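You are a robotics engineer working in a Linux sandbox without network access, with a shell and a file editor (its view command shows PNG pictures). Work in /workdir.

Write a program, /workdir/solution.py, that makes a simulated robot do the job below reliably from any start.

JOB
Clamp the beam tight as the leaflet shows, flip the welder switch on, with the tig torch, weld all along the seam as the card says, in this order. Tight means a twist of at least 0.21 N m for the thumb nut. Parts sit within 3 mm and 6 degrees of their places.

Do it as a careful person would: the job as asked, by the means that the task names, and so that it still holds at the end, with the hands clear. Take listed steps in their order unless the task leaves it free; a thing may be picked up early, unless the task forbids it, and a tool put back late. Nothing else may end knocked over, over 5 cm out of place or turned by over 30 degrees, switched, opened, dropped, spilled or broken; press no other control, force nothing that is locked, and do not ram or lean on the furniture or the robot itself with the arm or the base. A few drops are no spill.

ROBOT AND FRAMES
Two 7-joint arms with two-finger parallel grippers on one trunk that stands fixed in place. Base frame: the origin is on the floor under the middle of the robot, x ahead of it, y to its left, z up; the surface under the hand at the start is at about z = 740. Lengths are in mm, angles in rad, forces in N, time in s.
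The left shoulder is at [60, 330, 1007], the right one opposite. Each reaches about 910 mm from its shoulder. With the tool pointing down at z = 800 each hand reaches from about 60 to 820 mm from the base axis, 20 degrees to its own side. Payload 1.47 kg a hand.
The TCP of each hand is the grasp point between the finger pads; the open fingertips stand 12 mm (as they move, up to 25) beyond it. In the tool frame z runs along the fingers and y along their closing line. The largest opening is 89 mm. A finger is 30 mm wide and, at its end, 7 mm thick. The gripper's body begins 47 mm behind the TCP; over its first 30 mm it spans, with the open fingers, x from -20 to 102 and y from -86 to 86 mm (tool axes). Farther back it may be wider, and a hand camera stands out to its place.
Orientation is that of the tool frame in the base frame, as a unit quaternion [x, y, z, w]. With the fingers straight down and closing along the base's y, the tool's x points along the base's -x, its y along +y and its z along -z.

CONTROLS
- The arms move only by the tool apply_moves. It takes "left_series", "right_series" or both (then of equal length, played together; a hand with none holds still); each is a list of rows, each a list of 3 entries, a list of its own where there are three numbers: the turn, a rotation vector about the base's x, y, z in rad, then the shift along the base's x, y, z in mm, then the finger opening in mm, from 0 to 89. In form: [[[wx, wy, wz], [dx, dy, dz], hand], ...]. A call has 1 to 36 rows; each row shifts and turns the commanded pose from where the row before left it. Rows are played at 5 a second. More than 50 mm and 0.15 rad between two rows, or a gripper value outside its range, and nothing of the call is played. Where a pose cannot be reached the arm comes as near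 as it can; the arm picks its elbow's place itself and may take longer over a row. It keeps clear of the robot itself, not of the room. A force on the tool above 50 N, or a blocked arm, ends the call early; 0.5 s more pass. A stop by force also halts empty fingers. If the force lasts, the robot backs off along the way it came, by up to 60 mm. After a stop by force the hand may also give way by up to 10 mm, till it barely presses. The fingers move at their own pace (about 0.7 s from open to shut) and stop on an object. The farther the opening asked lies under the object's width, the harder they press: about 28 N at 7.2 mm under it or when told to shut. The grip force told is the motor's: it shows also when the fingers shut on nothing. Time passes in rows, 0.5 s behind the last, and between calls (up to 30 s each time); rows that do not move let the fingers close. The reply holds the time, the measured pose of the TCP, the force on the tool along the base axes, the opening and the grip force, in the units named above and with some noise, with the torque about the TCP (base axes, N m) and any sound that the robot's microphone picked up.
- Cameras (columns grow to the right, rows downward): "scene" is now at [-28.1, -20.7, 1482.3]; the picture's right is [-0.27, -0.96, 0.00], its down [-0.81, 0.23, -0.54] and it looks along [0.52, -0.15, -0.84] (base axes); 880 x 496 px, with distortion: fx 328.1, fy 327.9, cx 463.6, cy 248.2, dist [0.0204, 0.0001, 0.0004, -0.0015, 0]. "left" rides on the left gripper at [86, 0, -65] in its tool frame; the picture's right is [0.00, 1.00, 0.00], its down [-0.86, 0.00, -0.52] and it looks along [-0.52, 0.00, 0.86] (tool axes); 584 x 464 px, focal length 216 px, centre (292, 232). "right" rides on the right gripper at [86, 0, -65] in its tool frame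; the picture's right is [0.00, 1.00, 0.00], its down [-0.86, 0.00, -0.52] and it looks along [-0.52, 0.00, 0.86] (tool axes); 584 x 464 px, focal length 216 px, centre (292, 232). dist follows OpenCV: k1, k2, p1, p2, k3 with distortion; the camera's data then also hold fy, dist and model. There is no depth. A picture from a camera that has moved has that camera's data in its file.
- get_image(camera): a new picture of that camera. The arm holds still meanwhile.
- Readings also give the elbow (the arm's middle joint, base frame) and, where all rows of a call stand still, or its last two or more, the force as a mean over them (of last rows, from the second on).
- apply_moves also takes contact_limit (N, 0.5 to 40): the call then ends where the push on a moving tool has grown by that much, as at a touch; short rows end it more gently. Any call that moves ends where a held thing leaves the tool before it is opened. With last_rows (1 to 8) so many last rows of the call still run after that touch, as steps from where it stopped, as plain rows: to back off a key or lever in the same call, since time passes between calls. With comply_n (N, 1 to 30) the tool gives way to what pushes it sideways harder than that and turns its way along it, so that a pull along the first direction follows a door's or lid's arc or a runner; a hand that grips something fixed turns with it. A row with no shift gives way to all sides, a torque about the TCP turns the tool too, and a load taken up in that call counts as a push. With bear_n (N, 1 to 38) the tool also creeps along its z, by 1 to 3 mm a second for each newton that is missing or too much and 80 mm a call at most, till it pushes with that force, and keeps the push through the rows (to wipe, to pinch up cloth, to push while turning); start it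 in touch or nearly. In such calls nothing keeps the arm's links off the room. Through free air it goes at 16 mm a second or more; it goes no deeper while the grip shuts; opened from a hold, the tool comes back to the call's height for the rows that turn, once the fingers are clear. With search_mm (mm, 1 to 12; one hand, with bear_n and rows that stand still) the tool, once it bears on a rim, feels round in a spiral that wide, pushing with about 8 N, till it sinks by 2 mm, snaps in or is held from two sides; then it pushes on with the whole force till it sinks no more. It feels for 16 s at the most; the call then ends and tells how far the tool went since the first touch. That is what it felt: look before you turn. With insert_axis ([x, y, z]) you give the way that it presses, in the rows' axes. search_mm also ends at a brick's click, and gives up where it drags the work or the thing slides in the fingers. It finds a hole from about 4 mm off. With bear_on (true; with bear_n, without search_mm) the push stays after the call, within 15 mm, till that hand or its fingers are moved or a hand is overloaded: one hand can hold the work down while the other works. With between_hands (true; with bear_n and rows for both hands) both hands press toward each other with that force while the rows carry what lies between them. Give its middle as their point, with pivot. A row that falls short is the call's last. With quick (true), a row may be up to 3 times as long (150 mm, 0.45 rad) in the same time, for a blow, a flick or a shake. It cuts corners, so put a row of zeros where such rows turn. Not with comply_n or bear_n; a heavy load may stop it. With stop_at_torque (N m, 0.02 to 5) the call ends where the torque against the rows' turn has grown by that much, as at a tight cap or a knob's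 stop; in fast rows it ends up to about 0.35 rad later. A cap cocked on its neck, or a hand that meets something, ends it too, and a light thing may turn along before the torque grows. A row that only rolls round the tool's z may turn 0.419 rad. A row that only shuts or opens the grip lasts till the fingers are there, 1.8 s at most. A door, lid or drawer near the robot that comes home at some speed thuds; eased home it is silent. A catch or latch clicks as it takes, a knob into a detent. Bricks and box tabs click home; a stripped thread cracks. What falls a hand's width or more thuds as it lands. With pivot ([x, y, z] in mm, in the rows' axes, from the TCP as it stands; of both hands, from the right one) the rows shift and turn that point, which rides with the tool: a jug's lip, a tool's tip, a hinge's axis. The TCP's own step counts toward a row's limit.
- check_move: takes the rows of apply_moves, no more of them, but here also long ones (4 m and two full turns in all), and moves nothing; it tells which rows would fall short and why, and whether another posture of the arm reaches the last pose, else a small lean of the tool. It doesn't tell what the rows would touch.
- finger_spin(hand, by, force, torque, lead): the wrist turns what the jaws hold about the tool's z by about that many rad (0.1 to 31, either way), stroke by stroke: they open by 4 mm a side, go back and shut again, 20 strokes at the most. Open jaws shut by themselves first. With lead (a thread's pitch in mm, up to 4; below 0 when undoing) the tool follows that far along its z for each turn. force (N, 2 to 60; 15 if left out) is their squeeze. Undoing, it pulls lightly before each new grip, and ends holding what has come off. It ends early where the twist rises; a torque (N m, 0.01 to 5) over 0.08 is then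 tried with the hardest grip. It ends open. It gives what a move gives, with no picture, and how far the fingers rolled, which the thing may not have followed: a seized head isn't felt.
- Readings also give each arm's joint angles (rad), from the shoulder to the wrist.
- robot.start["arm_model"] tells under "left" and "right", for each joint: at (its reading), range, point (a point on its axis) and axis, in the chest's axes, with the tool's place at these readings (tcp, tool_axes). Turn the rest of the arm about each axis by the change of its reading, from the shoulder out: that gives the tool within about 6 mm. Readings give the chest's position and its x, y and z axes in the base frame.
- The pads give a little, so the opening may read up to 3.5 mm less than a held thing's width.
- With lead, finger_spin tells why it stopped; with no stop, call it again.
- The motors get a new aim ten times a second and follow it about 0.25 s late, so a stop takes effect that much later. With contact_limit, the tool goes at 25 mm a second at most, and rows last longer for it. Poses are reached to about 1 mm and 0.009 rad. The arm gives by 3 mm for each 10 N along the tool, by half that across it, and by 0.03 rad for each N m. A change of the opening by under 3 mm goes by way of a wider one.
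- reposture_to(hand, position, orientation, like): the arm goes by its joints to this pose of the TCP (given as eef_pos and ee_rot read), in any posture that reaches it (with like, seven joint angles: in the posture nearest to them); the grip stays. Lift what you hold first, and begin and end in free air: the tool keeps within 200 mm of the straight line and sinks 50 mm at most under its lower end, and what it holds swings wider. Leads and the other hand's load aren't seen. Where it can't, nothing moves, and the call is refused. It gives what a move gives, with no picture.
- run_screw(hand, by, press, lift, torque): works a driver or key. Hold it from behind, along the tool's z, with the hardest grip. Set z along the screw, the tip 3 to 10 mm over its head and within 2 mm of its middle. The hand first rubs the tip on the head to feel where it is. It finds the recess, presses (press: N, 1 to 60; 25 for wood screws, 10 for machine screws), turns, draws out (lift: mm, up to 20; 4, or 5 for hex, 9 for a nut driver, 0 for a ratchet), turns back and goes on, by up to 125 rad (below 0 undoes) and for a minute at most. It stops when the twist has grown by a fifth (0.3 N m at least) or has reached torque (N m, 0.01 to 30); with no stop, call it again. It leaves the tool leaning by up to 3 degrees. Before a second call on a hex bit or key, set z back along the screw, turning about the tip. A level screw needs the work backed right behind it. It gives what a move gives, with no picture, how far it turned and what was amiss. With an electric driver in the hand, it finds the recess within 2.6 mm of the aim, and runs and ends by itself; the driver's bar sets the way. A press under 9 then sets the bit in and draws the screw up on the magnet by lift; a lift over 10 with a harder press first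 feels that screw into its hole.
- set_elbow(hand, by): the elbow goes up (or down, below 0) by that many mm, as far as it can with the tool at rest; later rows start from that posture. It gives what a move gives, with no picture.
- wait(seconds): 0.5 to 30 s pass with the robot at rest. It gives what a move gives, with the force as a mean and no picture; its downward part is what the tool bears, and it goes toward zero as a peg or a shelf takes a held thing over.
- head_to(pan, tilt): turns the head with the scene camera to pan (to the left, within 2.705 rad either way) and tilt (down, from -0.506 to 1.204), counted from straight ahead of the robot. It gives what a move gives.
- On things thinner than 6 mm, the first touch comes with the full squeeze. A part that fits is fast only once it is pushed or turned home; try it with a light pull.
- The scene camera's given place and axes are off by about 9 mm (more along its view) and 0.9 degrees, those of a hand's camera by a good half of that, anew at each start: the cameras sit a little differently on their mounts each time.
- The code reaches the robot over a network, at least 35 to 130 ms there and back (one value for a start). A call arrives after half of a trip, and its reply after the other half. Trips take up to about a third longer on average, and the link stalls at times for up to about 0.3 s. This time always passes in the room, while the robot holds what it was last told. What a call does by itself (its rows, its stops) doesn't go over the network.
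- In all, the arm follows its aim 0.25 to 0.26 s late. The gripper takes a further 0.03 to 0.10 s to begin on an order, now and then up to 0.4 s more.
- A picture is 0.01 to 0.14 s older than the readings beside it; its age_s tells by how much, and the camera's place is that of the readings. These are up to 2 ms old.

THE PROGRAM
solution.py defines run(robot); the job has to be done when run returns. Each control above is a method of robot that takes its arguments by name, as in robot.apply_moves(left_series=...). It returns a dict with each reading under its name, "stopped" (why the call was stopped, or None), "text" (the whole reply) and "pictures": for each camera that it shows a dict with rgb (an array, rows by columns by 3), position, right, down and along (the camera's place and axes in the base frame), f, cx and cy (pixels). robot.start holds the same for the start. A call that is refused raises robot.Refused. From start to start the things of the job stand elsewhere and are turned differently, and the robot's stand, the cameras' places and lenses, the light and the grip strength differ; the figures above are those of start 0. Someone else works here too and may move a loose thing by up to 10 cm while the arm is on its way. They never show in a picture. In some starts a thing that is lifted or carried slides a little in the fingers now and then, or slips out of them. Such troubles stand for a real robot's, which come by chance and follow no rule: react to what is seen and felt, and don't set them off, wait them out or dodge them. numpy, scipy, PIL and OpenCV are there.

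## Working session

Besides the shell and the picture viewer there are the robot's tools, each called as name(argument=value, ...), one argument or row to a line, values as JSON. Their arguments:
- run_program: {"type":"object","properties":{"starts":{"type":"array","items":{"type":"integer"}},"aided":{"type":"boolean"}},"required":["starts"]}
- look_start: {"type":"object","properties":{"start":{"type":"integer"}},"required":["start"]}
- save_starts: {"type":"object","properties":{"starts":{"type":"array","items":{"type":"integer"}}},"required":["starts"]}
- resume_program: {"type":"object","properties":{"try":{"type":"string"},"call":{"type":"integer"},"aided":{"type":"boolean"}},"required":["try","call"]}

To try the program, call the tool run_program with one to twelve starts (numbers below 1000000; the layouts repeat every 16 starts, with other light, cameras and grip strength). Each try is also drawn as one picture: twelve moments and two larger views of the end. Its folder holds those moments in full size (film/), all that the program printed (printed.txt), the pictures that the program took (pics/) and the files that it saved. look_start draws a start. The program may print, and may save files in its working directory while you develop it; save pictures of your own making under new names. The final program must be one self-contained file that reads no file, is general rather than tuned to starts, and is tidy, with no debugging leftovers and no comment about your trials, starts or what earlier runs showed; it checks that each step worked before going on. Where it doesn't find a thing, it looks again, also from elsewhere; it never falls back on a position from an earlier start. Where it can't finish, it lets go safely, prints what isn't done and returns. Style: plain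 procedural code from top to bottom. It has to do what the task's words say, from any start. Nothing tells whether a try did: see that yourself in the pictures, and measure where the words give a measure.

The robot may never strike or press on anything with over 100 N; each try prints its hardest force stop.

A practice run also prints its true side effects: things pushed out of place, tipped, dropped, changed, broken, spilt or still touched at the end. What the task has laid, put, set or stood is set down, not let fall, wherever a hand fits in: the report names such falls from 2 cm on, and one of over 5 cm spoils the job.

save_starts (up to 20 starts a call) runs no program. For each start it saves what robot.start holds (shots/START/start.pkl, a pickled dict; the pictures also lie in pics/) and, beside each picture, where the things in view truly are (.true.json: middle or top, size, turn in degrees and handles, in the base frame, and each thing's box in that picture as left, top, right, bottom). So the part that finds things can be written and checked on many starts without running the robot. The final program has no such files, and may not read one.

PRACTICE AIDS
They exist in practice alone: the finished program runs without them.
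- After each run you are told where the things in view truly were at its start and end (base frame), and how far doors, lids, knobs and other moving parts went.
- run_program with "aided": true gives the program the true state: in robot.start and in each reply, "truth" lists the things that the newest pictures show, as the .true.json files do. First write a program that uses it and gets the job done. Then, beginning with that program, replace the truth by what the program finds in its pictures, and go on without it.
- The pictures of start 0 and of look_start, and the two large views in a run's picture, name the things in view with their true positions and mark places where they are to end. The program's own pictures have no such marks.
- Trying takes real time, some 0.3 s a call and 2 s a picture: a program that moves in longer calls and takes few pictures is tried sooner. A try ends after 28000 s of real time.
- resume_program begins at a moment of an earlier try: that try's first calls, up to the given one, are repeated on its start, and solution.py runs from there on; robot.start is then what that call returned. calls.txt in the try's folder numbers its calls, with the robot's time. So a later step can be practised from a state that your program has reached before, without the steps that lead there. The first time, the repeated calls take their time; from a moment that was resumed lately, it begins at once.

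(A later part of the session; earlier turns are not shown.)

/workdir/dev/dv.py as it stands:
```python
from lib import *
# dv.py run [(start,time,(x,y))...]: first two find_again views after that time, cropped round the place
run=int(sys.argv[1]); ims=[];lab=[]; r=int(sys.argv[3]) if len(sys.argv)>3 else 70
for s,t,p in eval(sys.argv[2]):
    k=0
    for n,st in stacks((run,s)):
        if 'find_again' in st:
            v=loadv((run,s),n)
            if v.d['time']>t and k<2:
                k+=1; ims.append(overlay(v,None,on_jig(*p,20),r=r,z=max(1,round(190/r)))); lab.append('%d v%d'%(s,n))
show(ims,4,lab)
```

run_program(
  starts=[0,1,2,3,4,5,6,7,9,10,11,13],
  aided=true,
)

```text
start 0: the program ran to its end; ended at 720 s after 433 calls; force stops 0; side effects: none; picture: runs/021_start0/film.png
truly, at the start (base frame, mm): long box tube middle [343.0, -246.0, 752.0], turned -88.0 degrees; run-off piece middle [309.0, 51.0, 752.0], turned -35.0 degrees; clamp strap middle [584.0, 103.0, 747.0], turned -168.0 degrees; long box tube middle [416.0, -294.0, 752.0], turned 89.0 degrees; run-off piece middle [616.0, 285.0, 752.0], turned -124.0 degrees; clamp strap middle [355.0, 271.0, 747.0], turned 71.0 degrees; thumb nut middle [346.0, 121.0, 748.0], turned 21.0 degrees; thumb nut middle [496.0, 119.0, 748.0], turned 22.0 degrees; welder switch middle [450.0, -660.0, 791.0], turned to 0.0 degrees (shut 0.0, open 90.0); tig torch middle [424.0, -545.0, 804.0], turned 0.0 degrees; beam jig middle [515.0, -220.0, 772.0], turned -90.0 degrees
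truly, at the end (base frame, mm): long box tube middle [422.0, -236.0, 752.0], turned -89.0 degrees; run-off piece middle [514.0, -434.0, 764.0], turned -180.0 degrees; clamp strap middle [584.0, 103.0, 747.0], turned -168.0 degrees; long box tube middle [373.0, -292.0, 756.0], turned 92.0 degrees; run-off piece middle [515.0, -6.0, 764.0], turned -180.0 degrees; clamp strap middle [355.0, 271.0, 747.0], turned 71.0 degrees; thumb nut middle [346.0, 121.0, 748.0], turned 21.0 degrees; thumb nut middle [496.0, 119.0, 748.0], turned 22.0 degrees; welder switch middle [450.0, -660.0, 791.0], turned to 0.0 degrees (shut 0.0, open 90.0); tig torch middle [424.0, -545.0, 804.0], turned 0.0 degrees; beam jig middle [515.0, -220.0, 772.0], turned -90.0 degrees; brass bush middle [420.0, 680.0, 747.0], turned -90.0 degrees; end plate middle [500.0, 705.0, 766.0], turned 0.0 degrees
truly, parts that move: welder switch turns from 0 (shut) to 90 (open) degrees: 0 at the start, 0 to 0 on the way, 0 at the end
FAILED a tube won't go into its place
END robot time 720.3 calls 433 views 79 real 818 wall 20:36:45

start 1: the program ran to its end; ended at 648 s after 382 calls; force stops 0; side effects: none; picture: runs/021_start1/film.png
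truly, at the start (base frame, mm): long box tube middle [273.0, 175.0, 752.0], turned -91.0 degrees; run-off piece middle [352.0, 465.0, 752.0], turned -64.0 degrees; clamp strap middle [344.0, 576.0, 747.0], turned -122.0 degrees; long box tube middle [331.0, 206.0, 752.0], turned -87.0 degrees; run-off piece middle [307.0, 691.0, 752.0], turned 109.0 degrees; clamp strap middle [582.0, 717.0, 747.0], turned -119.0 degrees; thumb nut middle [457.0, 540.0, 748.0], turned -122.0 degrees; thumb nut middle [617.0, 469.0, 748.0], turned 167.0 degrees; welder switch middle [400.0, -210.0, 791.0], turned to 0.0 degrees (shut 0.0, open 90.0); tig torch middle [374.0, -95.0, 804.0], turned 0.0 degrees; beam jig middle [465.0, 230.0, 772.0], turned -90.0 degrees; tig lead middle [625.0, -126.0, 755.0]
truly, at the end (base frame, mm): long box tube middle [275.0, 175.0, 752.0], turned -91.0 degrees; run-off piece middle [465.0, 16.0, 764.0], turned 0.0 degrees; clamp strap middle [506.0, 231.0, 784.0], turned 90.0 degrees; long box tube middle [478.0, 231.0, 764.0], turned -90.0 degrees; run-off piece middle [465.0, 444.0, 764.0], turned -180.0 degrees; clamp strap middle [444.0, 62.0, 777.0], turned -90.0 degrees; thumb nut middle [457.0, 540.0, 748.0], turned -122.0 degrees; thumb nut middle [617.0, 469.0, 748.0], turned 167.0 degrees; welder switch middle [400.0, -210.0, 791.0], turned to 0.0 degrees (shut 0.0, open 90.0); tig torch middle [374.0, -95.0, 804.0], turned 0.0 degrees; beam jig middle [465.0, 230.0, 772.0], turned -90.0 degrees
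truly, parts that move: welder switch turns from 0 (shut) to 90 (open) degrees: 0 at the start, 0 to 0 on the way, 0 at the end
FAILED a strap can't be found
END robot time 648.3 calls 382 views 65 real 823 wall 20:36:17

start 2: the program ran to its end; ended at 907 s after 449 calls; force stops 9, the hardest at 77 N; side effects: none; picture: runs/021_start2/film.png
truly, at the start (base frame, mm): long box tube middle [318.0, -35.0, 752.0], turned -89.0 degrees; run-off piece middle [469.0, 365.0, 752.0], turned -96.0 degrees; clamp strap middle [346.0, 251.0, 747.0], turned 42.0 degrees; long box tube middle [389.0, -62.0, 752.0], turned -86.0 degrees; run-off piece middle [562.0, 270.0, 752.0], turned 153.0 degrees; clamp strap middle [475.0, 232.0, 747.0], turned 132.0 degrees; thumb nut middle [709.0, -73.0, 748.0], turned -123.0 degrees; thumb nut middle [626.0, 237.0, 748.0], turned -151.0 degrees; welder switch middle [450.0, -510.0, 791.0], turned to 0.0 degrees (shut 0.0, open 90.0); tig torch middle [424.0, -395.0, 804.0], turned 0.0 degrees; beam jig middle [515.0, -70.0, 772.0], turned -90.0 degrees; tig lead middle [674.0, -426.0, 755.0]
truly, at the end (base frame, mm): long box tube middle [502.0, -71.0, 764.0], turned -90.0 degrees; run-off piece middle [515.0, 144.0, 764.0], turned -180.0 degrees; clamp strap middle [286.0, 119.0, 752.0], turned 62.0 degrees; long box tube middle [528.0, -69.0, 764.0], turned -90.0 degrees; run-off piece middle [515.0, -284.0, 764.0], turned 0.0 degrees; clamp strap middle [558.0, -69.0, 784.0], turned -90.0 degrees; thumb nut middle [709.0, -73.0, 748.0], turned -123.0 degrees; thumb nut middle [626.0, 237.0, 748.0], turned -151.0 degrees; welder switch middle [450.0, -510.0, 791.0], turned to 0.0 degrees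 (shut 0.0, open 90.0); tig torch middle [424.0, -395.0, 804.0], turned 0.0 degrees; beam jig middle [515.0, -70.0, 772.0], turned -90.0 degrees; lock cap middle [355.0, 790.0, 748.0], turned -90.0 degrees; brass bush middle [420.0, 830.0, 747.0], turned -90.0 degrees
truly, parts that move: welder switch turns from 0 (shut) to 90 (open) degrees: 0 at the start, 0 to 0 on the way, 0 at the end
FAILED a strap won't go into its place
END robot time 907.3 calls 449 views 68 real 1120 wall 20:41:44

start 3: the program ran to its end; ended at 994 s after 629 calls; force stops 3, the hardest at 65 N; side effects: none; picture: runs/021_start3/film.png
truly, at the start (base frame, mm): long box tube middle [445.0, 58.0, 752.0], turned 89.0 degrees; run-off piece middle [672.0, 522.0, 752.0], turned 73.0 degrees; clamp strap middle [609.0, 449.0, 747.0], turned -126.0 degrees; long box tube middle [533.0, 73.0, 752.0], turned -83.0 degrees; run-off piece middle [539.0, 313.0, 752.0], turned 162.0 degrees; clamp strap middle [476.0, 566.0, 747.0], turned -144.0 degrees; thumb nut middle [470.0, 379.0, 748.0], turned 7.0 degrees; thumb nut middle [564.0, 535.0, 748.0], turned 113.0 degrees; welder switch middle [600.0, -310.0, 791.0], turned to 0.0 degrees (shut 0.0, open 90.0); tig torch middle [574.0, -195.0, 804.0], turned 0.0 degrees; beam jig middle [665.0, 130.0, 772.0], turned -90.0 degrees
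truly, at the end (base frame, mm): long box tube middle [580.0, 104.0, 752.0], turned 90.0 degrees; run-off piece middle [666.0, 344.0, 764.0], turned 0.0 degrees; clamp strap middle [707.0, 130.0, 784.0], turned -90.0 degrees; long box tube middle [678.0, 131.0, 764.0], turned -90.0 degrees; run-off piece middle [665.0, -84.0, 764.0], turned 0.0 degrees; clamp strap middle [623.0, 130.0, 782.0], turned -90.0 degrees; thumb nut middle [707.0, 130.0, 807.0], turned -79.0 degrees; thumb nut middle [577.0, 442.0, 748.0], turned -137.0 degrees; welder switch middle [600.0, -310.0, 791.0], turned to 0.0 degrees (shut 0.0, open 90.0); tig torch middle [574.0, -195.0, 804.0], turned 0.0 degrees; beam jig middle [665.0, 130.0, 772.0], turned -90.0 degrees
truly, parts that move: welder switch turns from 0 (shut) to 90 (open) degrees: 0 at the start, 0 to 0 on the way, 0 at the end
FAILED a nut won't go into its place
END robot time 993.8 calls 629 views 103 real 1138 wall 20:42:44

start 4: the program ran to its end; ended at 466 s after 300 calls; force stops 0; side effects: none; picture: runs/021_start4/film.png
truly, at the start (base frame, mm): long box tube middle [256.0, 81.0, 752.0], turned -99.0 degrees; run-off piece middle [555.0, 526.0, 752.0], turned -40.0 degrees; clamp strap middle [632.0, 214.0, 747.0], turned -180.0 degrees; long box tube middle [344.0, 156.0, 752.0], turned -88.0 degrees; run-off piece middle [291.0, 455.0, 752.0], turned -88.0 degrees; clamp strap middle [334.0, 621.0, 747.0], turned -11.0 degrees; thumb nut middle [363.0, 542.0, 748.0], turned 24.0 degrees; thumb nut middle [407.0, 452.0, 748.0], turned -134.0 degrees; welder switch middle [400.0, -310.0, 791.0], turned to 0.0 degrees (shut 0.0, open 90.0); tig torch middle [374.0, -195.0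, 804.0], turned 0.0 degrees; beam jig middle [465.0, 130.0, 772.0], turned -90.0 degrees
truly, at the end (base frame, mm): long box tube middle [258.0, 81.0, 752.0], turned -99.0 degrees; run-off piece middle [466.0, -84.0, 764.0], turned 0.0 degrees; clamp strap middle [507.0, 130.0, 784.0], turned -90.0 degrees; long box tube middle [477.0, 131.0, 764.0], turned -90.0 degrees; run-off piece middle [465.0, 344.0, 764.0], turned -180.0 degrees; clamp strap middle [448.0, 131.0, 777.0], turned -36.0 degrees; thumb nut middle [363.0, 542.0, 748.0], turned 24.0 degrees; thumb nut middle [407.0, 452.0, 748.0], turned -134.0 degrees; welder switch middle [400.0, -310.0, 791.0], turned to 0.0 degrees (shut 0.0, open 90.0); tig torch middle [374.0, -195.0, 804.0], turned 0.0 degrees; beam jig middle [465.0, 130.0, 772.0], turned -90.0 degrees
truly, parts that move: welder switch turns from 0 (shut) to 90 (open) degrees: 0 at the start, 0 to 0 on the way, 0 at the end
FAILED a strap can't be found
END robot time 466.4 calls 300 views 50 real 585 wall 20:32:21

start 5: the program ran to its end; ended at 335 s after 205 calls; force stops 0; side effects: none; picture: runs/021_start5/film.png
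truly, at the start (base frame, mm): long box tube middle [274.0, 31.0, 752.0], turned -98.0 degrees; run-off piece middle [582.0, 352.0, 752.0], turned 175.0 degrees; clamp strap middle [398.0, 354.0, 747.0], turned 11.0 degrees; long box tube middle [360.0, 30.0, 752.0], turned 92.0 degrees; run-off piece middle [486.0, 343.0, 752.0], turned 155.0 degrees; clamp strap middle [307.0, 367.0, 747.0], turned -109.0 degrees; thumb nut middle [564.0, 517.0, 748.0], turned 64.0 degrees; thumb nut middle [550.0, 421.0, 748.0], turned 40.0 degrees; welder switch middle [400.0, -410.0, 791.0], turned to 0.0 degrees (shut 0.0, open 90.0); tig torch middle [374.0, -295.0, 804.0], turned 0.0 degrees; beam jig middle [465.0, 30.0, 772.0], turned -90.0 degrees
truly, at the end (base frame, mm): long box tube middle [274.0, 31.0, 752.0], turned -98.0 degrees; run-off piece middle [582.0, 352.0, 752.0], turned 175.0 degrees; clamp strap middle [398.0, 354.0, 747.0], turned 11.0 degrees; long box tube middle [360.0, 30.0, 752.0], turned 92.0 degrees; run-off piece middle [470.0, 219.0, 764.0], turned 130.0 degrees; clamp strap middle [307.0, 367.0, 747.0], turned -109.0 degrees; thumb nut middle [564.0, 517.0, 748.0], turned 64.0 degrees; thumb nut middle [550.0, 421.0, 748.0], turned 40.0 degrees; welder switch middle [400.0, -410.0, 791.0], turned to 0.0 degrees (shut 0.0, open 90.0); tig torch middle [374.0, -295.0, 804.0], turned 0.0 degrees; beam jig middle [465.0, 30.0, 772.0], turned -90.0 degrees
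truly, parts that move: welder switch turns from 0 (shut) to 90 (open) degrees: 0 at the start, 0 to 0 on the way, 0 at the end
FAILED a run-off piece won't go into its place
END robot time 334.8 calls 205 views 50 real 418 wall 20:30:03

start 6: the program ran to its end; ended at 618 s after 381 calls; force stops 0; side effects: none; picture: runs/021_start6/film.png
truly, at the start (base frame, mm): long box tube middle [271.0, -44.0, 752.0], turned -96.0 degrees; run-off piece middle [541.0, 369.0, 752.0], turned -83.0 degrees; clamp strap middle [368.0, 301.0, 747.0], turned 137.0 degrees; long box tube middle [344.0, -2.0, 752.0], turned -93.0 degrees; run-off piece middle [345.0, 442.0, 752.0], turned 108.0 degrees; clamp strap middle [538.0, 294.0, 747.0], turned -39.0 degrees; thumb nut middle [344.0, 365.0, 748.0], turned -80.0 degrees; thumb nut middle [443.0, 377.0, 748.0], turned 73.0 degrees; welder switch middle [400.0, -460.0, 791.0], turned to 0.0 degrees (shut 0.0, open 90.0); tig torch middle [374.0, -345.0, 804.0], turned 0.0 degrees; beam jig middle [465.0, -20.0, 772.0], turned -90.0 degrees
truly, at the end (base frame, mm): long box tube middle [453.0, -20.0, 764.0], turned -90.0 degrees; run-off piece middle [466.0, -234.0, 764.0], turned -180.0 degrees; clamp strap middle [423.0, -20.0, 784.0], turned 90.0 degrees; long box tube middle [478.0, -19.0, 764.0], turned -90.0 degrees; run-off piece middle [465.0, 194.0, 764.0], turned 180.0 degrees; clamp strap middle [507.0, -20.0, 784.0], turned -90.0 degrees; thumb nut middle [344.0, 365.0, 748.0], turned -80.0 degrees; thumb nut middle [471.0, 262.0, 754.0], turned 159.0 degrees; welder switch middle [400.0, -460.0, 791.0], turned to 0.0 degrees (shut 0.0, open 90.0); tig torch middle [374.0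, -345.0, 804.0], turned 0.0 degrees; beam jig middle [465.0, -20.0, 772.0], turned -90.0 degrees; lock cap middle [305.0, 840.0, 748.0], turned -90.0 degrees; brass bush middle [370.0, 880.0, 747.0], turned -90.0 degrees; end plate middle [450.0, 845.0, 766.0], turned 0.0 degrees
truly, parts that move: welder switch turns from 0 (shut) to 90 (open) degrees: 0 at the start, 0 to 0 on the way, 0 at the end
FAILED a nut can't be found
END robot time 618.4 calls 381 views 62 real 780 wall 20:36:08

start 7: the program ran to its end; ended at 1003 s after 648 calls; force stops 0; side effects: none; picture: runs/021_start7/film.png
truly, at the start (base frame, mm): long box tube middle [333.0, -249.0, 752.0], turned -94.0 degrees; run-off piece middle [433.0, 260.0, 752.0], turned 88.0 degrees; clamp strap middle [389.0, 172.0, 747.0], turned 159.0 degrees; long box tube middle [398.0, -212.0, 752.0], turned -87.0 degrees; run-off piece middle [452.0, 146.0, 752.0], turned 120.0 degrees; clamp strap middle [683.0, 23.0, 747.0], turned -113.0 degrees; thumb nut middle [551.0, 239.0, 748.0], turned -147.0 degrees; thumb nut middle [619.0, 58.0, 748.0], turned -95.0 degrees; welder switch middle [450.0, -660.0, 791.0], turned to 0.0 degrees (shut 0.0, open 90.0); tig torch middle [424.0, -545.0, 804.0], turned 0.0 degrees; beam jig middle [515.0, -220.0, 772.0], turned -90.0 degrees; tig lead middle [675.0, -576.0, 755.0]
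truly, at the end (base frame, mm): long box tube middle [388.0, -228.0, 752.0], turned -90.0 degrees; run-off piece middle [515.0, -6.0, 764.0], turned 0.0 degrees; clamp strap middle [473.0, -220.0, 782.0], turned 90.0 degrees; long box tube middle [528.0, -221.0, 764.0], turned -90.0 degrees; run-off piece middle [516.0, -433.0, 764.0], turned -180.0 degrees; clamp strap middle [558.0, -220.0, 784.0], turned -90.0 degrees; thumb nut middle [551.0, 239.0, 748.0], turned -147.0 degrees; thumb nut middle [557.0, -220.0, 799.0], turned 105.0 degrees; welder switch middle [450.0, -660.0, 791.0], turned to 0.0 degrees (shut 0.0, open 90.0); tig torch middle [424.0, -545.0, 804.0], turned 0.0 degrees; beam jig middle [515.0, -220.0, 772.0], turned -90.0 degrees; lock cap middle [355.0, 640.0, 748.0], turned -90.0 degrees; brass bush middle [420.0, 680.0, 747.0], turned -90.0 degrees; end plate middle [500.0, 705.0, 766.0], turned 0.0 degrees
truly, parts that move: welder switch turns from 0 (shut) to 90 (open) degrees: 0 at the start, 0 to 0 on the way, 0 at the end
FAILED a nut won't go into its place
END robot time 1003.3 calls 648 views 100 real 1188 wall 20:42:23

start 9: the program ran to its end; ended at 409 s after 219 calls; force stops 0; side effects: none; picture: runs/021_start9/film.png
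truly, at the start (base frame, mm): long box tube middle [375.0, -10.0, 752.0], turned -84.0 degrees; run-off piece middle [410.0, 260.0, 752.0], turned -163.0 degrees; clamp strap middle [531.0, 338.0, 747.0], turned 141.0 degrees; long box tube middle [455.0, 17.0, 752.0], turned -89.0 degrees; run-off piece middle [452.0, 505.0, 752.0], turned -167.0 degrees; clamp strap middle [463.0, 324.0, 747.0], turned -125.0 degrees; thumb nut middle [601.0, 345.0, 748.0], turned -1.0 degrees; thumb nut middle [581.0, 425.0, 748.0], turned -123.0 degrees; welder switch middle [500.0, -410.0, 791.0], turned to 0.0 degrees (shut 0.0, open 90.0); tig torch middle [474.0, -295.0, 804.0], turned 0.0 degrees; beam jig middle [565.0, 30.0, 772.0], turned -90.0 degrees
truly, at the end (base frame, mm): long box tube middle [375.0, -10.0, 752.0], turned -84.0 degrees; run-off piece middle [480.0, 106.0, 752.0], turned -90.0 degrees; clamp strap middle [531.0, 338.0, 747.0], turned 141.0 degrees; long box tube middle [456.0, 26.0, 752.0], turned -89.0 degrees; run-off piece middle [452.0, 505.0, 752.0], turned -167.0 degrees; clamp strap middle [463.0, 324.0, 747.0], turned -125.0 degrees; thumb nut middle [601.0, 345.0, 748.0], turned -1.0 degrees; thumb nut middle [581.0, 425.0, 748.0], turned -123.0 degrees; welder switch middle [500.0, -410.0, 791.0], turned to 0.0 degrees (shut 0.0, open 90.0); tig torch middle [474.0, -295.0, 804.0], turned 0.0 degrees; beam jig middle [565.0, 30.0, 772.0], turned -90.0 degrees
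truly, parts that move: welder switch turns from 0 (shut) to 90 (open) degrees: 0 at the start, 0 to 0 on the way, 0 at the end
FAILED a run-off piece won't go into its place
END robot time 409.4 calls 219 views 50 real 548 wall 20:31:43

start 10: the program ran to its end; ended at 581 s after 377 calls; force stops 0; side effects: none; picture: runs/021_start10/film.png
truly, at the start (base frame, mm): long box tube middle [274.0, -21.0, 752.0], turned -84.0 degrees; run-off piece middle [447.0, 452.0, 752.0], turned -168.0 degrees; clamp strap middle [574.0, 266.0, 747.0], turned 159.0 degrees; long box tube middle [352.0, 56.0, 752.0], turned -87.0 degrees; run-off piece middle [259.0, 400.0, 752.0], turned -140.0 degrees; clamp strap middle [414.0, 360.0, 747.0], turned 134.0 degrees; thumb nut middle [543.0, 454.0, 748.0], turned 54.0 degrees; thumb nut middle [647.0, 102.0, 748.0], turned -61.0 degrees; welder switch middle [400.0, -410.0, 791.0], turned to 0.0 degrees (shut 0.0, open 90.0); tig torch middle [374.0, -295.0, 804.0], turned 0.0 degrees; beam jig middle [465.0, 30.0, 772.0], turned -90.0 degrees
truly, at the end (base frame, mm): long box tube middle [307.0, -13.0, 752.0], turned -84.0 degrees; run-off piece middle [466.0, -184.0, 764.0], turned 180.0 degrees; clamp strap middle [508.0, 30.0, 784.0], turned -90.0 degrees; long box tube middle [478.0, 31.0, 764.0], turned -90.0 degrees; run-off piece middle [465.0, 244.0, 764.0], turned 180.0 degrees; clamp strap middle [423.0, 30.0, 782.0], turned 88.0 degrees; thumb nut middle [437.0, 64.0, 766.0], turned 17.0 degrees; thumb nut middle [507.0, 30.0, 807.0], turned -63.0 degrees; welder switch middle [400.0, -410.0, 791.0], turned to 0.0 degrees (shut 0.0, open 90.0); tig torch middle [374.0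, -295.0, 804.0], turned 0.0 degrees; beam jig middle [465.0, 30.0, 772.0], turned -90.0 degrees; lock cap middle [305.0, 890.0, 748.0], turned -90.0 degrees
truly, parts that move: welder switch turns from 0 (shut) to 90 (open) degrees: 0 at the start, 0 to 0 on the way, 0 at the end
FAILED a nut can't be found
END robot time 580.8 calls 377 views 58 real 715 wall 20:35:40

start 11: the program ran to its end; ended at 663 s after 425 calls; force stops 0; side effects: none; picture: runs/021_start11/film.png
truly, at the start (base frame, mm): long box tube middle [702.0, 121.0, 752.0], turned 90.0 degrees; run-off piece middle [375.0, 178.0, 752.0], turned 78.0 degrees; clamp strap middle [366.0, 405.0, 747.0], turned 90.0 degrees; long box tube middle [437.0, 144.0, 752.0], turned -93.0 degrees; run-off piece middle [396.0, 514.0, 752.0], turned 120.0 degrees; clamp strap middle [473.0, 479.0, 747.0], turned 76.0 degrees; thumb nut middle [467.0, 575.0, 748.0], turned -46.0 degrees; thumb nut middle [590.0, 436.0, 748.0], turned 118.0 degrees; welder switch middle [500.0, -310.0, 791.0], turned to 0.0 degrees (shut 0.0, open 90.0); tig torch middle [474.0, -195.0, 804.0], turned 0.0 degrees; beam jig middle [565.0, 130.0, 772.0], turned -90.0 degrees
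truly, at the end (base frame, mm): long box tube middle [578.0, 131.0, 764.0], turned 90.0 degrees; run-off piece middle [565.0, -83.0, 764.0], turned -179.0 degrees; clamp strap middle [523.0, 131.0, 784.0], turned 90.0 degrees; long box tube middle [553.0, 131.0, 764.0], turned -90.0 degrees; run-off piece middle [565.0, 344.0, 764.0], turned -180.0 degrees; clamp strap middle [607.0, 131.0, 784.0], turned 90.0 degrees; thumb nut middle [467.0, 575.0, 748.0], turned -46.0 degrees; thumb nut middle [798.0, 45.0, 754.0], turned -96.0 degrees; welder switch middle [500.0, -310.0, 791.0], turned to 0.0 degrees (shut 0.0, open 90.0); tig torch middle [474.0, -195.0, 804.0], turned 0.0 degrees; beam jig middle [565.0, 130.0, 772.0], turned -90.0 degrees
truly, parts that move: welder switch turns from 0 (shut) to 90 (open) degrees: 0 at the start, 0 to 0 on the way, 0 at the end
FAILED a nut can't be found
END robot time 662.7 calls 425 views 67 real 804 wall 20:37:09

start 13: the program ran to its end; ended at 572 s after 353 calls; force stops 0; side effects: none; picture: runs/021_start13/film.png
truly, at the start (base frame, mm): long box tube middle [317.0, -187.0, 752.0], turned -89.0 degrees; run-off piece middle [368.0, 173.0, 752.0], turned 177.0 degrees; clamp strap middle [380.0, 372.0, 747.0], turned 68.0 degrees; long box tube middle [390.0, -164.0, 752.0], turned -90.0 degrees; run-off piece middle [589.0, 253.0, 752.0], turned -67.0 degrees; clamp strap middle [648.0, -22.0, 747.0], turned 12.0 degrees; thumb nut middle [601.0, 324.0, 748.0], turned 131.0 degrees; thumb nut middle [486.0, 372.0, 748.0], turned -53.0 degrees; welder switch middle [450.0, -560.0, 791.0], turned to 0.0 degrees (shut 0.0, open 90.0); tig torch middle [424.0, -445.0, 804.0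], turned 0.0 degrees; beam jig middle [515.0, -120.0, 772.0], turned -90.0 degrees; tig lead middle [675.0, -476.0, 755.0]
truly, at the end (base frame, mm): long box tube middle [393.0, -135.0, 752.0], turned -88.0 degrees; run-off piece middle [516.0, -333.0, 764.0], turned 180.0 degrees; clamp strap middle [380.0, 372.0, 747.0], turned 68.0 degrees; long box tube middle [528.0, -119.0, 764.0], turned -90.0 degrees; run-off piece middle [515.0, 94.0, 764.0], turned 0.0 degrees; clamp strap middle [494.0, -182.0, 777.0], turned 90.0 degrees; thumb nut middle [601.0, 324.0, 748.0], turned 131.0 degrees; thumb nut middle [486.0, 372.0, 748.0], turned -53.0 degrees; welder switch middle [450.0, -560.0, 791.0], turned to 0.0 degrees (shut 0.0, open 90.0); tig torch middle [424.0, -445.0, 804.0], turned 0.0 degrees; beam jig middle [515.0, -120.0, 772.0], turned -90.0 degrees; lock cap middle [355.0, 740.0, 748.0], turned -90.0 degrees; brass bush middle [420.0, 780.0, 747.0], turned -90.0 degrees
truly, parts that move: welder switch turns from 0 (shut) to 90 (open) degrees: 0 at the start, 0 to 0 on the way, 0 at the end
FAILED a strap can't be found
END robot time 571.5 calls 353 views 52 real 716 wall 20:35:41
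```

```bash
cd /workdir && f() { echo "== $1"; dev/lg 21 $1 ${4:-140} | awk -v t=$2 '$1>=t' | grep -v -E "plan_next|take |CONTACT|put_back|carry " | head -$3; }; ld() { grep DROP runs/021_start$1/log.txt | tail -1 | awk '{print $1}'; }; f 0 $(ld 0) 24 120; f 2 $(ld 2) 14 200; f 5 $(ld 5) 8; f 9 $(ld 9) 10; echo; dev/lg 21 3 220 | grep -i "force" | head -2
```

```text
== 0
 450.2   DROP tube 3 7 <12.0 0.3 68.2|90.3 0.1 -0.3>
 481.6  find_again {tube <-119.2 -71.7 12.5|-89.7>} -> None (cpu 2.4)
 492.2   close_on  -> False 
 502.7  find_again {tube <-119.2 -71.9 12.5|-89.6>} -> None 
 514.6   close_on  -> False 
 525.0  find_again {tube <-119.4 -71.8 12.5|-89.6>} -> None 
 541.4   press_on {tube <-119.4 -71.8 12.5|-89.6>} [ 395.54 -291.59  765.  ] [-35.   0.   0.] -> 25.01 
 541.4  drag_clear {tube <-119.4 -71.8 12.5|-89.6>} -> None 
 548.8  find_again {tube <-125.5 -71.7 12.5|-88.0>} -> None 
 560.7   close_on  -> False 
 571.2  find_again {tube <-125.5 -71.6 12.5|-88.0>} -> None 
 583.0   close_on  -> False 
 593.8  find_again {tube <-125.6 -71.6 12.5|-88.0>} -> None 
 611.6   press_on {tube <-125.6 -71.6 12.5|-88.0>} [ 389.42 -291.36  765.  ] [-35.   0.   0.] -> 25.15 
 611.6  drag_clear {tube <-125.6 -71.6 12.5|-88.0>} -> None 
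 620.4  find_again {tube <-127.1 -71.7 12.5|-87.8>} -> None 
 628.1   close_on  -> False 
 637.6  find_again {tube <-126.9 -71.5 12.5|-87.8>} -> None 
 644.7   close_on  -> False 
 654.4  find_again {tube <-127.0 -71.4 12.5|-87.8>} -> None 
 672.1   press_on {tube <-127.0 -71.4 12.5|-87.8>} [ 388.03 -291.19  765.  ] [-35.   0.   0.] -> 25.15 
 672.1  drag_clear {tube <-127.0 -71.4 12.5|-87.8>} -> None 
 680.9  find_again {tube <-134.4 -67.8 12.5|-88.5>} -> None 
 688.2   close_on  -> False 
== 2
 513.4   DROP strap 3 12 <-85.8 107.1 44.2|163.5 0.1 -0.2>
 523.0  find_again {strap <-143.9 222.1 13.5|138.5 -71.9 53.1>} -> None 
 551.4   #311 ['stops so far: 1, the hardest at 77 N', 'stopped in row 8 (left hand): the force on the tool passed its limit at 77 N (the readings are from after the stop) F [1.1, -1.3, 4.4] T [-0.28,
 552.8   #312 ['stops so far: 1, the hardest at 77 N F [-0.1, 0.7, 0.1] T [0.02, -0.01, 0.0] w 45.7 at [-181.57  150.98  189.2 ] q [ 1.25  0.56  0.05  1.92 -0.86  2.03  1.2 ]
 554.7   #313 ['stops so far: 1, the hardest at 77 N F [-0.6, -0.3, 0.4] T [0.02, 0.0, 0.05] w 45.7 at [-149.07  222.28  249.5 ] q [ 0.53 -0.41  0.    2.37  0.    1.18  0.53]
 556.0   #314 ['stops so far: 1, the hardest at 77 N F [-0.3, 0.5, 0.0] T [-0.01, 0.0, -0.04] w 88.7 at [-149.17  222.28  249.6 ] q [ 0.53 -0.41  0.    2.38  0.    1.17  0.53]
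 557.1   #315 ['stops so far: 1, the hardest at 77 N F [0.0, -0.5, -0.6] T [-0.01, -0.04, 0.01] w 88.6 at [-309.67 -632.92  366.6 ] q [-1.16 -0.25 -0.03  1.9  -0.01  1.49  0.01]
 560.3   #317 ['stops so far: 1, the hardest at 77 N F [0.2, -0.1, -0.6] T [0.01, 0.0, -0.01] w 88.7 at [-143.07  239.88  201.8 ] q [ 0.74 -0.39 -0.25  2.48 -0.11  1.03 -1.01]
 561.4   #318 ['stops so far: 1, the hardest at 77 N F [-0.3, 0.1, -0.4] T [0.01, -0.02, -0.03] w 88.6 at [-309.67 -632.92  366.6 ] q [-1.16 -0.25 -0.03  1.9  -0.01  1.49  0.01]
 561.4  find_again {strap <-142.8 224.7 13.4|144.6 -0.8 71.5>} -> None 
 576.4   #320 ['stops so far: 1, the hardest at 77 N F [0.2, 0.6, 0.4] T [0.04, -0.03, -0.01] w 88.7 at [-143.17  239.88  201.7 ] q [ 0.74 -0.39 -0.25  2.48 -0.11  1.03 -1.01]
 580.7   #321 ['stops so far: 1, the hardest at 77 N F [-0.9, -0.1, 0.4] T [-0.02, -0.03, 0.0] w 88.7 at [-100.97  282.58  190.1 ] q [-0.16  0.38 -0.01  1.98  0.76  1.83  2.12]
 582.1   #322 ['stops so far: 1, the hardest at 77 N F [-10.8, 2.2, 39.8] T [2.25, -1.13, 0.53] w 40.4 at [-100.47  282.18   47.4 ] q [-0.12  0.66 -0.02  1.97  0.75  1.57  1.95]
 583.2   #323 ['stops so far: 1, the hardest at 77 N F [-0.5, -0.1, -0.4] T [0.01, 0.01, 0.02] w 88.6 at [-310.57 -633.12  366.5 ] q [-1.16 -0.25 -0.03  1.9  -0.01  1.49  0.01]
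== 5
 115.3   DROP run-off piece 7 21 <3.1 48.8 50.4|167.7 -0.1 -0.2>
 124.8  find_again {run-off piece <-84.1 -93.0 12.5|91.2>} -> None (cpu 1.9)
 135.4   close_on  -> False 
 143.8  find_again {run-off piece <-82.2 -91.0 12.5|91.4>} -> None (cpu 1.7)
 153.1   close_on  -> False 
 161.6  find_again {run-off piece <-82.4 -87.9 12.5|91.4>} -> None (cpu 1.6)
 180.3   press_on {run-off piece <-82.4 -87.9 12.5|91.4>} [382.62 -57.5  765.  ] [ 0. 35.  0.] -> 9.21 
 180.3  drag_clear {run-off piece <-82.4 -87.9 12.5|91.4>} -> None 
== 9
 104.9   DROP run-off piece 7 16 <-39.9 -103.7 49.1|-175.7 0.2 -0.3>
 114.2  find_again {run-off piece <-87.6 61.6 12.5|89.5>} -> None (cpu 1.7)
 137.9  find_again {run-off piece <-85.0 56.6 18.9|90.1 -3.8 -43.8>} -> None (cpu 2.1)
 156.1   close_on  -> False 
 165.8  find_again {run-off piece <-83.9 57.0 21.6|90.1 -1.5 -45.6>} -> None (cpu 1.7)
 187.5    #108 r2 the held thing left the tool F [-0.5, -0.7, 1.6] T [0.01, -0.01, 0.01] w 2.0 at [-93.39  90.92  53.7 ] q [ 0.79  0.68  0.0
 187.5   press_on {run-off piece <-83.9 57.0 21.6|90.1 -1.5 -45.6>} [472.03  86.84 770.39] [ 0. 35.  0.] -> 25.25 
 187.5  drag_clear {run-off piece <-83.9 57.0 21.6|90.1 -1.5 -45.6>} -> None 
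 195.0  find_again {run-off piece <-86.6 69.6 15.5|90.4 -1.2 -21.3>} -> None (cpu 1.8)
 213.2   close_on  -> False 

 477.7   #303 ['stops so far: 1, the hardest at 50 N', 'stopped in row 4 (left hand): the force on the tool passed its limit at 50 N (the readings are from after the stop) F [-1.6, -0.1, 6.1] T [0.2, 0.32, 0.02] w 50.1 a
 532.6    #327 ['stops so far: 2, the hardest at 65 N', 'stopped in row 2 (left hand): the force on the tool passed its limit at 65 N (the readings are from after the stop) F [-3.0, 2.2, 9.2] T [0.09, 0.24, -0.01] w 48.0
```

```bash
cd /workdir/dev && ld() { grep DROP ../runs/021_start$1/log.txt | tail -1 | awk '{print $1}'; }; python3 dv.py 21 "[(2,$(ld 2),(-229,189)),(5,$(ld 5),(5,189)),(9,$(ld 9),(-85,76)),(6,$(ld 6),(6,282)),(10,$(ld 10),(-28,34)),(11,$(ld 11),(233,-85))]" 45
```

```text
(no output)
```

View /workdir/v/a.png

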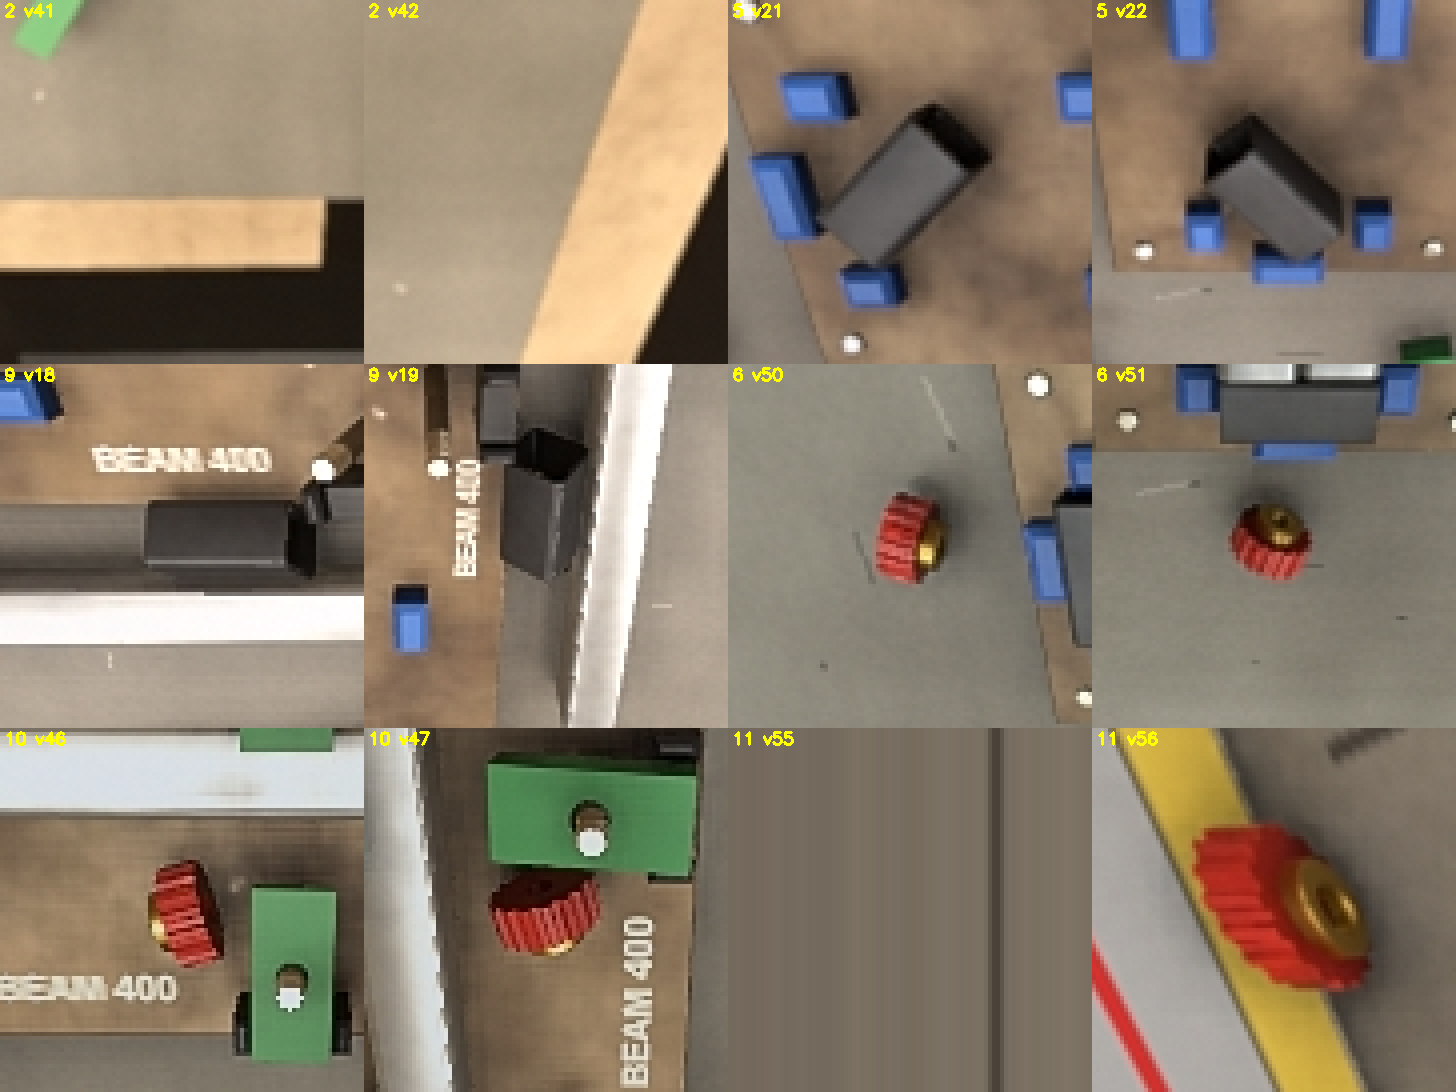

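```bash
cd /workdir && dev/lg 21 0 135 | awk '$1<482' | grep -E "DROP|find_again|find_pair.*tube|False|press_on" | grep -v -E "take |carry" | tail -24; echo; dev/lg 21 3 400 | awk '$1>440 && $1<535' | grep -v -E "N F \[" | sed -E "s/\['stops so far[^']*', //; s/\(the readings.*stop\)//" | cut -c1-210 | tail -16; dev/lg 21 7 130 | tail -22 | head -11
```

```text
 106.7   DROP run-off piece 7 18 <-68.9 -51.6 64.5|168.2 0.1 -0.1>
 116.2  find_again {run-off piece <-83.3 -214.9 12.5|89.5>} -> None (cpu 2.0)
 131.7   close_on  -> False 
 140.3  find_again {run-off piece <-82.6 -217.1 12.5|89.3>} -> None (cpu 1.5)
 149.5   close_on  -> False 
 158.1  find_again {run-off piece <-82.4 -221.8 12.5|89.0>} -> None (cpu 1.6)
 177.7   press_on {run-off piece <-82.4 -221.8 12.5|89.0>} [ 432.54 -441.57  765.  ] [ -0. -35.   0.] -> 12.11 
 185.9  find_again {run-off piece <-84.2 -222.7 12.5|88.6>} -> None (cpu 1.6)
 195.1   close_on  -> False 
 203.7  find_again {run-off piece <-84.1 -223.1 12.5|88.2>} -> None (cpu 1.7)
 213.2   close_on  -> False 
 221.8  find_again {run-off piece <-84.5 -227.9 12.5|88.4>} -> None 
 239.5   press_on {run-off piece <-84.5 -227.9 12.5|88.4>} [ 430.47 -447.63  765.  ] [ 9.06 33.81  0.  ] -> 18.23 
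 247.0  find_again {run-off piece <-86.2 -228.1 12.5|88.2>} -> None 
 259.6   close_on  -> False 
 276.5  find_again {run-off piece <-136.6 43.6 12.5|119.6>} -> None (cpu 3.5)
 293.9   close_on  -> False 
 304.9  find_again {run-off piece <-136.3 43.5 12.5|120.2>} -> None (cpu 1.5)
 326.6   press_on {run-off piece <-136.3 43.5 12.5|120.2>} [ 378.74 -176.23  765.  ] [ 0. 35.  0.] -> 25.35 
 340.4  find_again {run-off piece <-136.3 77.2 12.5|119.7>} -> None (cpu 3.2)
 393.9   DROP run-off piece 0 11 <55.7 371.2 50.8|-149.6 -0.2 0.1>
 404.6  find_again {run-off piece <99.3 501.5 12.5|54.8>} -> None (cpu 1.6)
 450.2   DROP tube 3 7 <12.0 0.3 68.2|90.3 0.1 -0.3>
 481.6  find_again {tube <-119.2 -71.7 12.5|-89.7>} -> None (cpu 2.4)

 455.8  take  -> False 
 463.3  find_again {nut <-34.0 87.0 25.4|15.4 -9.6 -84.3>} -> None 
 463.3  plan_next_move {nut <-34.0 87.0 25.4|15.4 -9.6 -84.3>} <42.0 0.0 66.5|-0.0> ->  (cpu 7.3)
 477.7   #303 'stopped in row 4 (left hand): the force on the tool passed its limit at 50 N  F [-1.6, -0.1, 6.1] T [0.2, 0.32, 0.02] w 50.1 at [-91.18 139.68  74.8 ] q [-0.23  0.6  -0.02  2.46  2.3   1.55  1.44
 477.7  take  -> False 
 489.0  find_again {nut <-34.1 87.0 26.1|13.0 -8.7 -83.7>} -> None 
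 489.0  plan_next_move {nut <-34.1 87.0 26.1|13.0 -8.7 -83.7>} <42.0 0.0 66.5|-0.0> ->  (cpu 6.9)
 502.2    #313 'stopped in row 14 (left hand): CONTACT F [0.0, -0.5, 0.6] T [-0.02, 0.02, -0.03] w 0.9 at [-40.68 100.58  67.5 ]
 508.0   press_on {nut <-34.1 87.0 26.1|13.0 -8.7 -83.7>} [628.72 225.01 767.04] [-33.81  -9.06   0.  ] -> 39.81 
 508.0  drag_clear {nut <-34.1 87.0 26.1|13.0 -8.7 -83.7>} -> None 
 515.8  find_again {nut <-48.2 84.2 24.9|12.4 -8.1 -84.9>} -> None 
 515.8  plan_next_move {nut <-48.2 84.2 24.9|12.4 -8.1 -84.9>} <42.0 0.0 66.5|-0.0> ->  (cpu 6.9)
 532.6    #327 'stopped in row 2 (left hand): the force on the tool passed its limit at 65 N  F [-3.0, 2.2, 9.2] T [0.09, 0.24, -0.01] w 48.0 at [-83.38 149.98  58.6 ] q [-0.3   0.6  -0.02  2.19  1.72  1.28  2.
 533.6    #328 'stopped in row 2 (left hand): CONTACT F [-1.9, -1.3, 8.8] T [0.07, 0.12, -0.02] w 49.9 at [-82.38 149.88  59.6 ]
 534.6   close_on  -> False 
 534.6  take  -> False 
 916.2  seat  -> True 
 920.1  lies_home  <42.0 0.0 66.5|0.0> -> False 
 927.1  find_again {nut <41.6 -0.4 59.8|-150.0>} -> None 
 927.1  plan_next_move {nut <41.6 -0.4 59.8|-150.0>} <42.0 0.0 66.5|0.0> ->  
 936.6   close_on  -> True 
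 936.6  take  -> True 
 938.6  carry  <42.0 0.0 66.5|-180.0> -> True 
 941.2    #613 r5 CONTACT F [1.7, 0.3, 0.5] T [0.0, -0.03, -0.03] w 27.6 at [42.74  0.11 90.9 ]
 960.4    #614 ['the right tool went since the first touch: [0.0, -0.5, -0.2] F [-2.3, -0.4, 7.7] T [-0.02, -0.06, -0.01] w 27.6 a
 962.4    #616 r2 CONTACT F [2.8, 0.2, -0.3] T [0.03, -0.04, -0.03] w 27.6 at [42.64 -0.29 77.7 ]
 962.4   lower  10.00 4.50 -> True 
```

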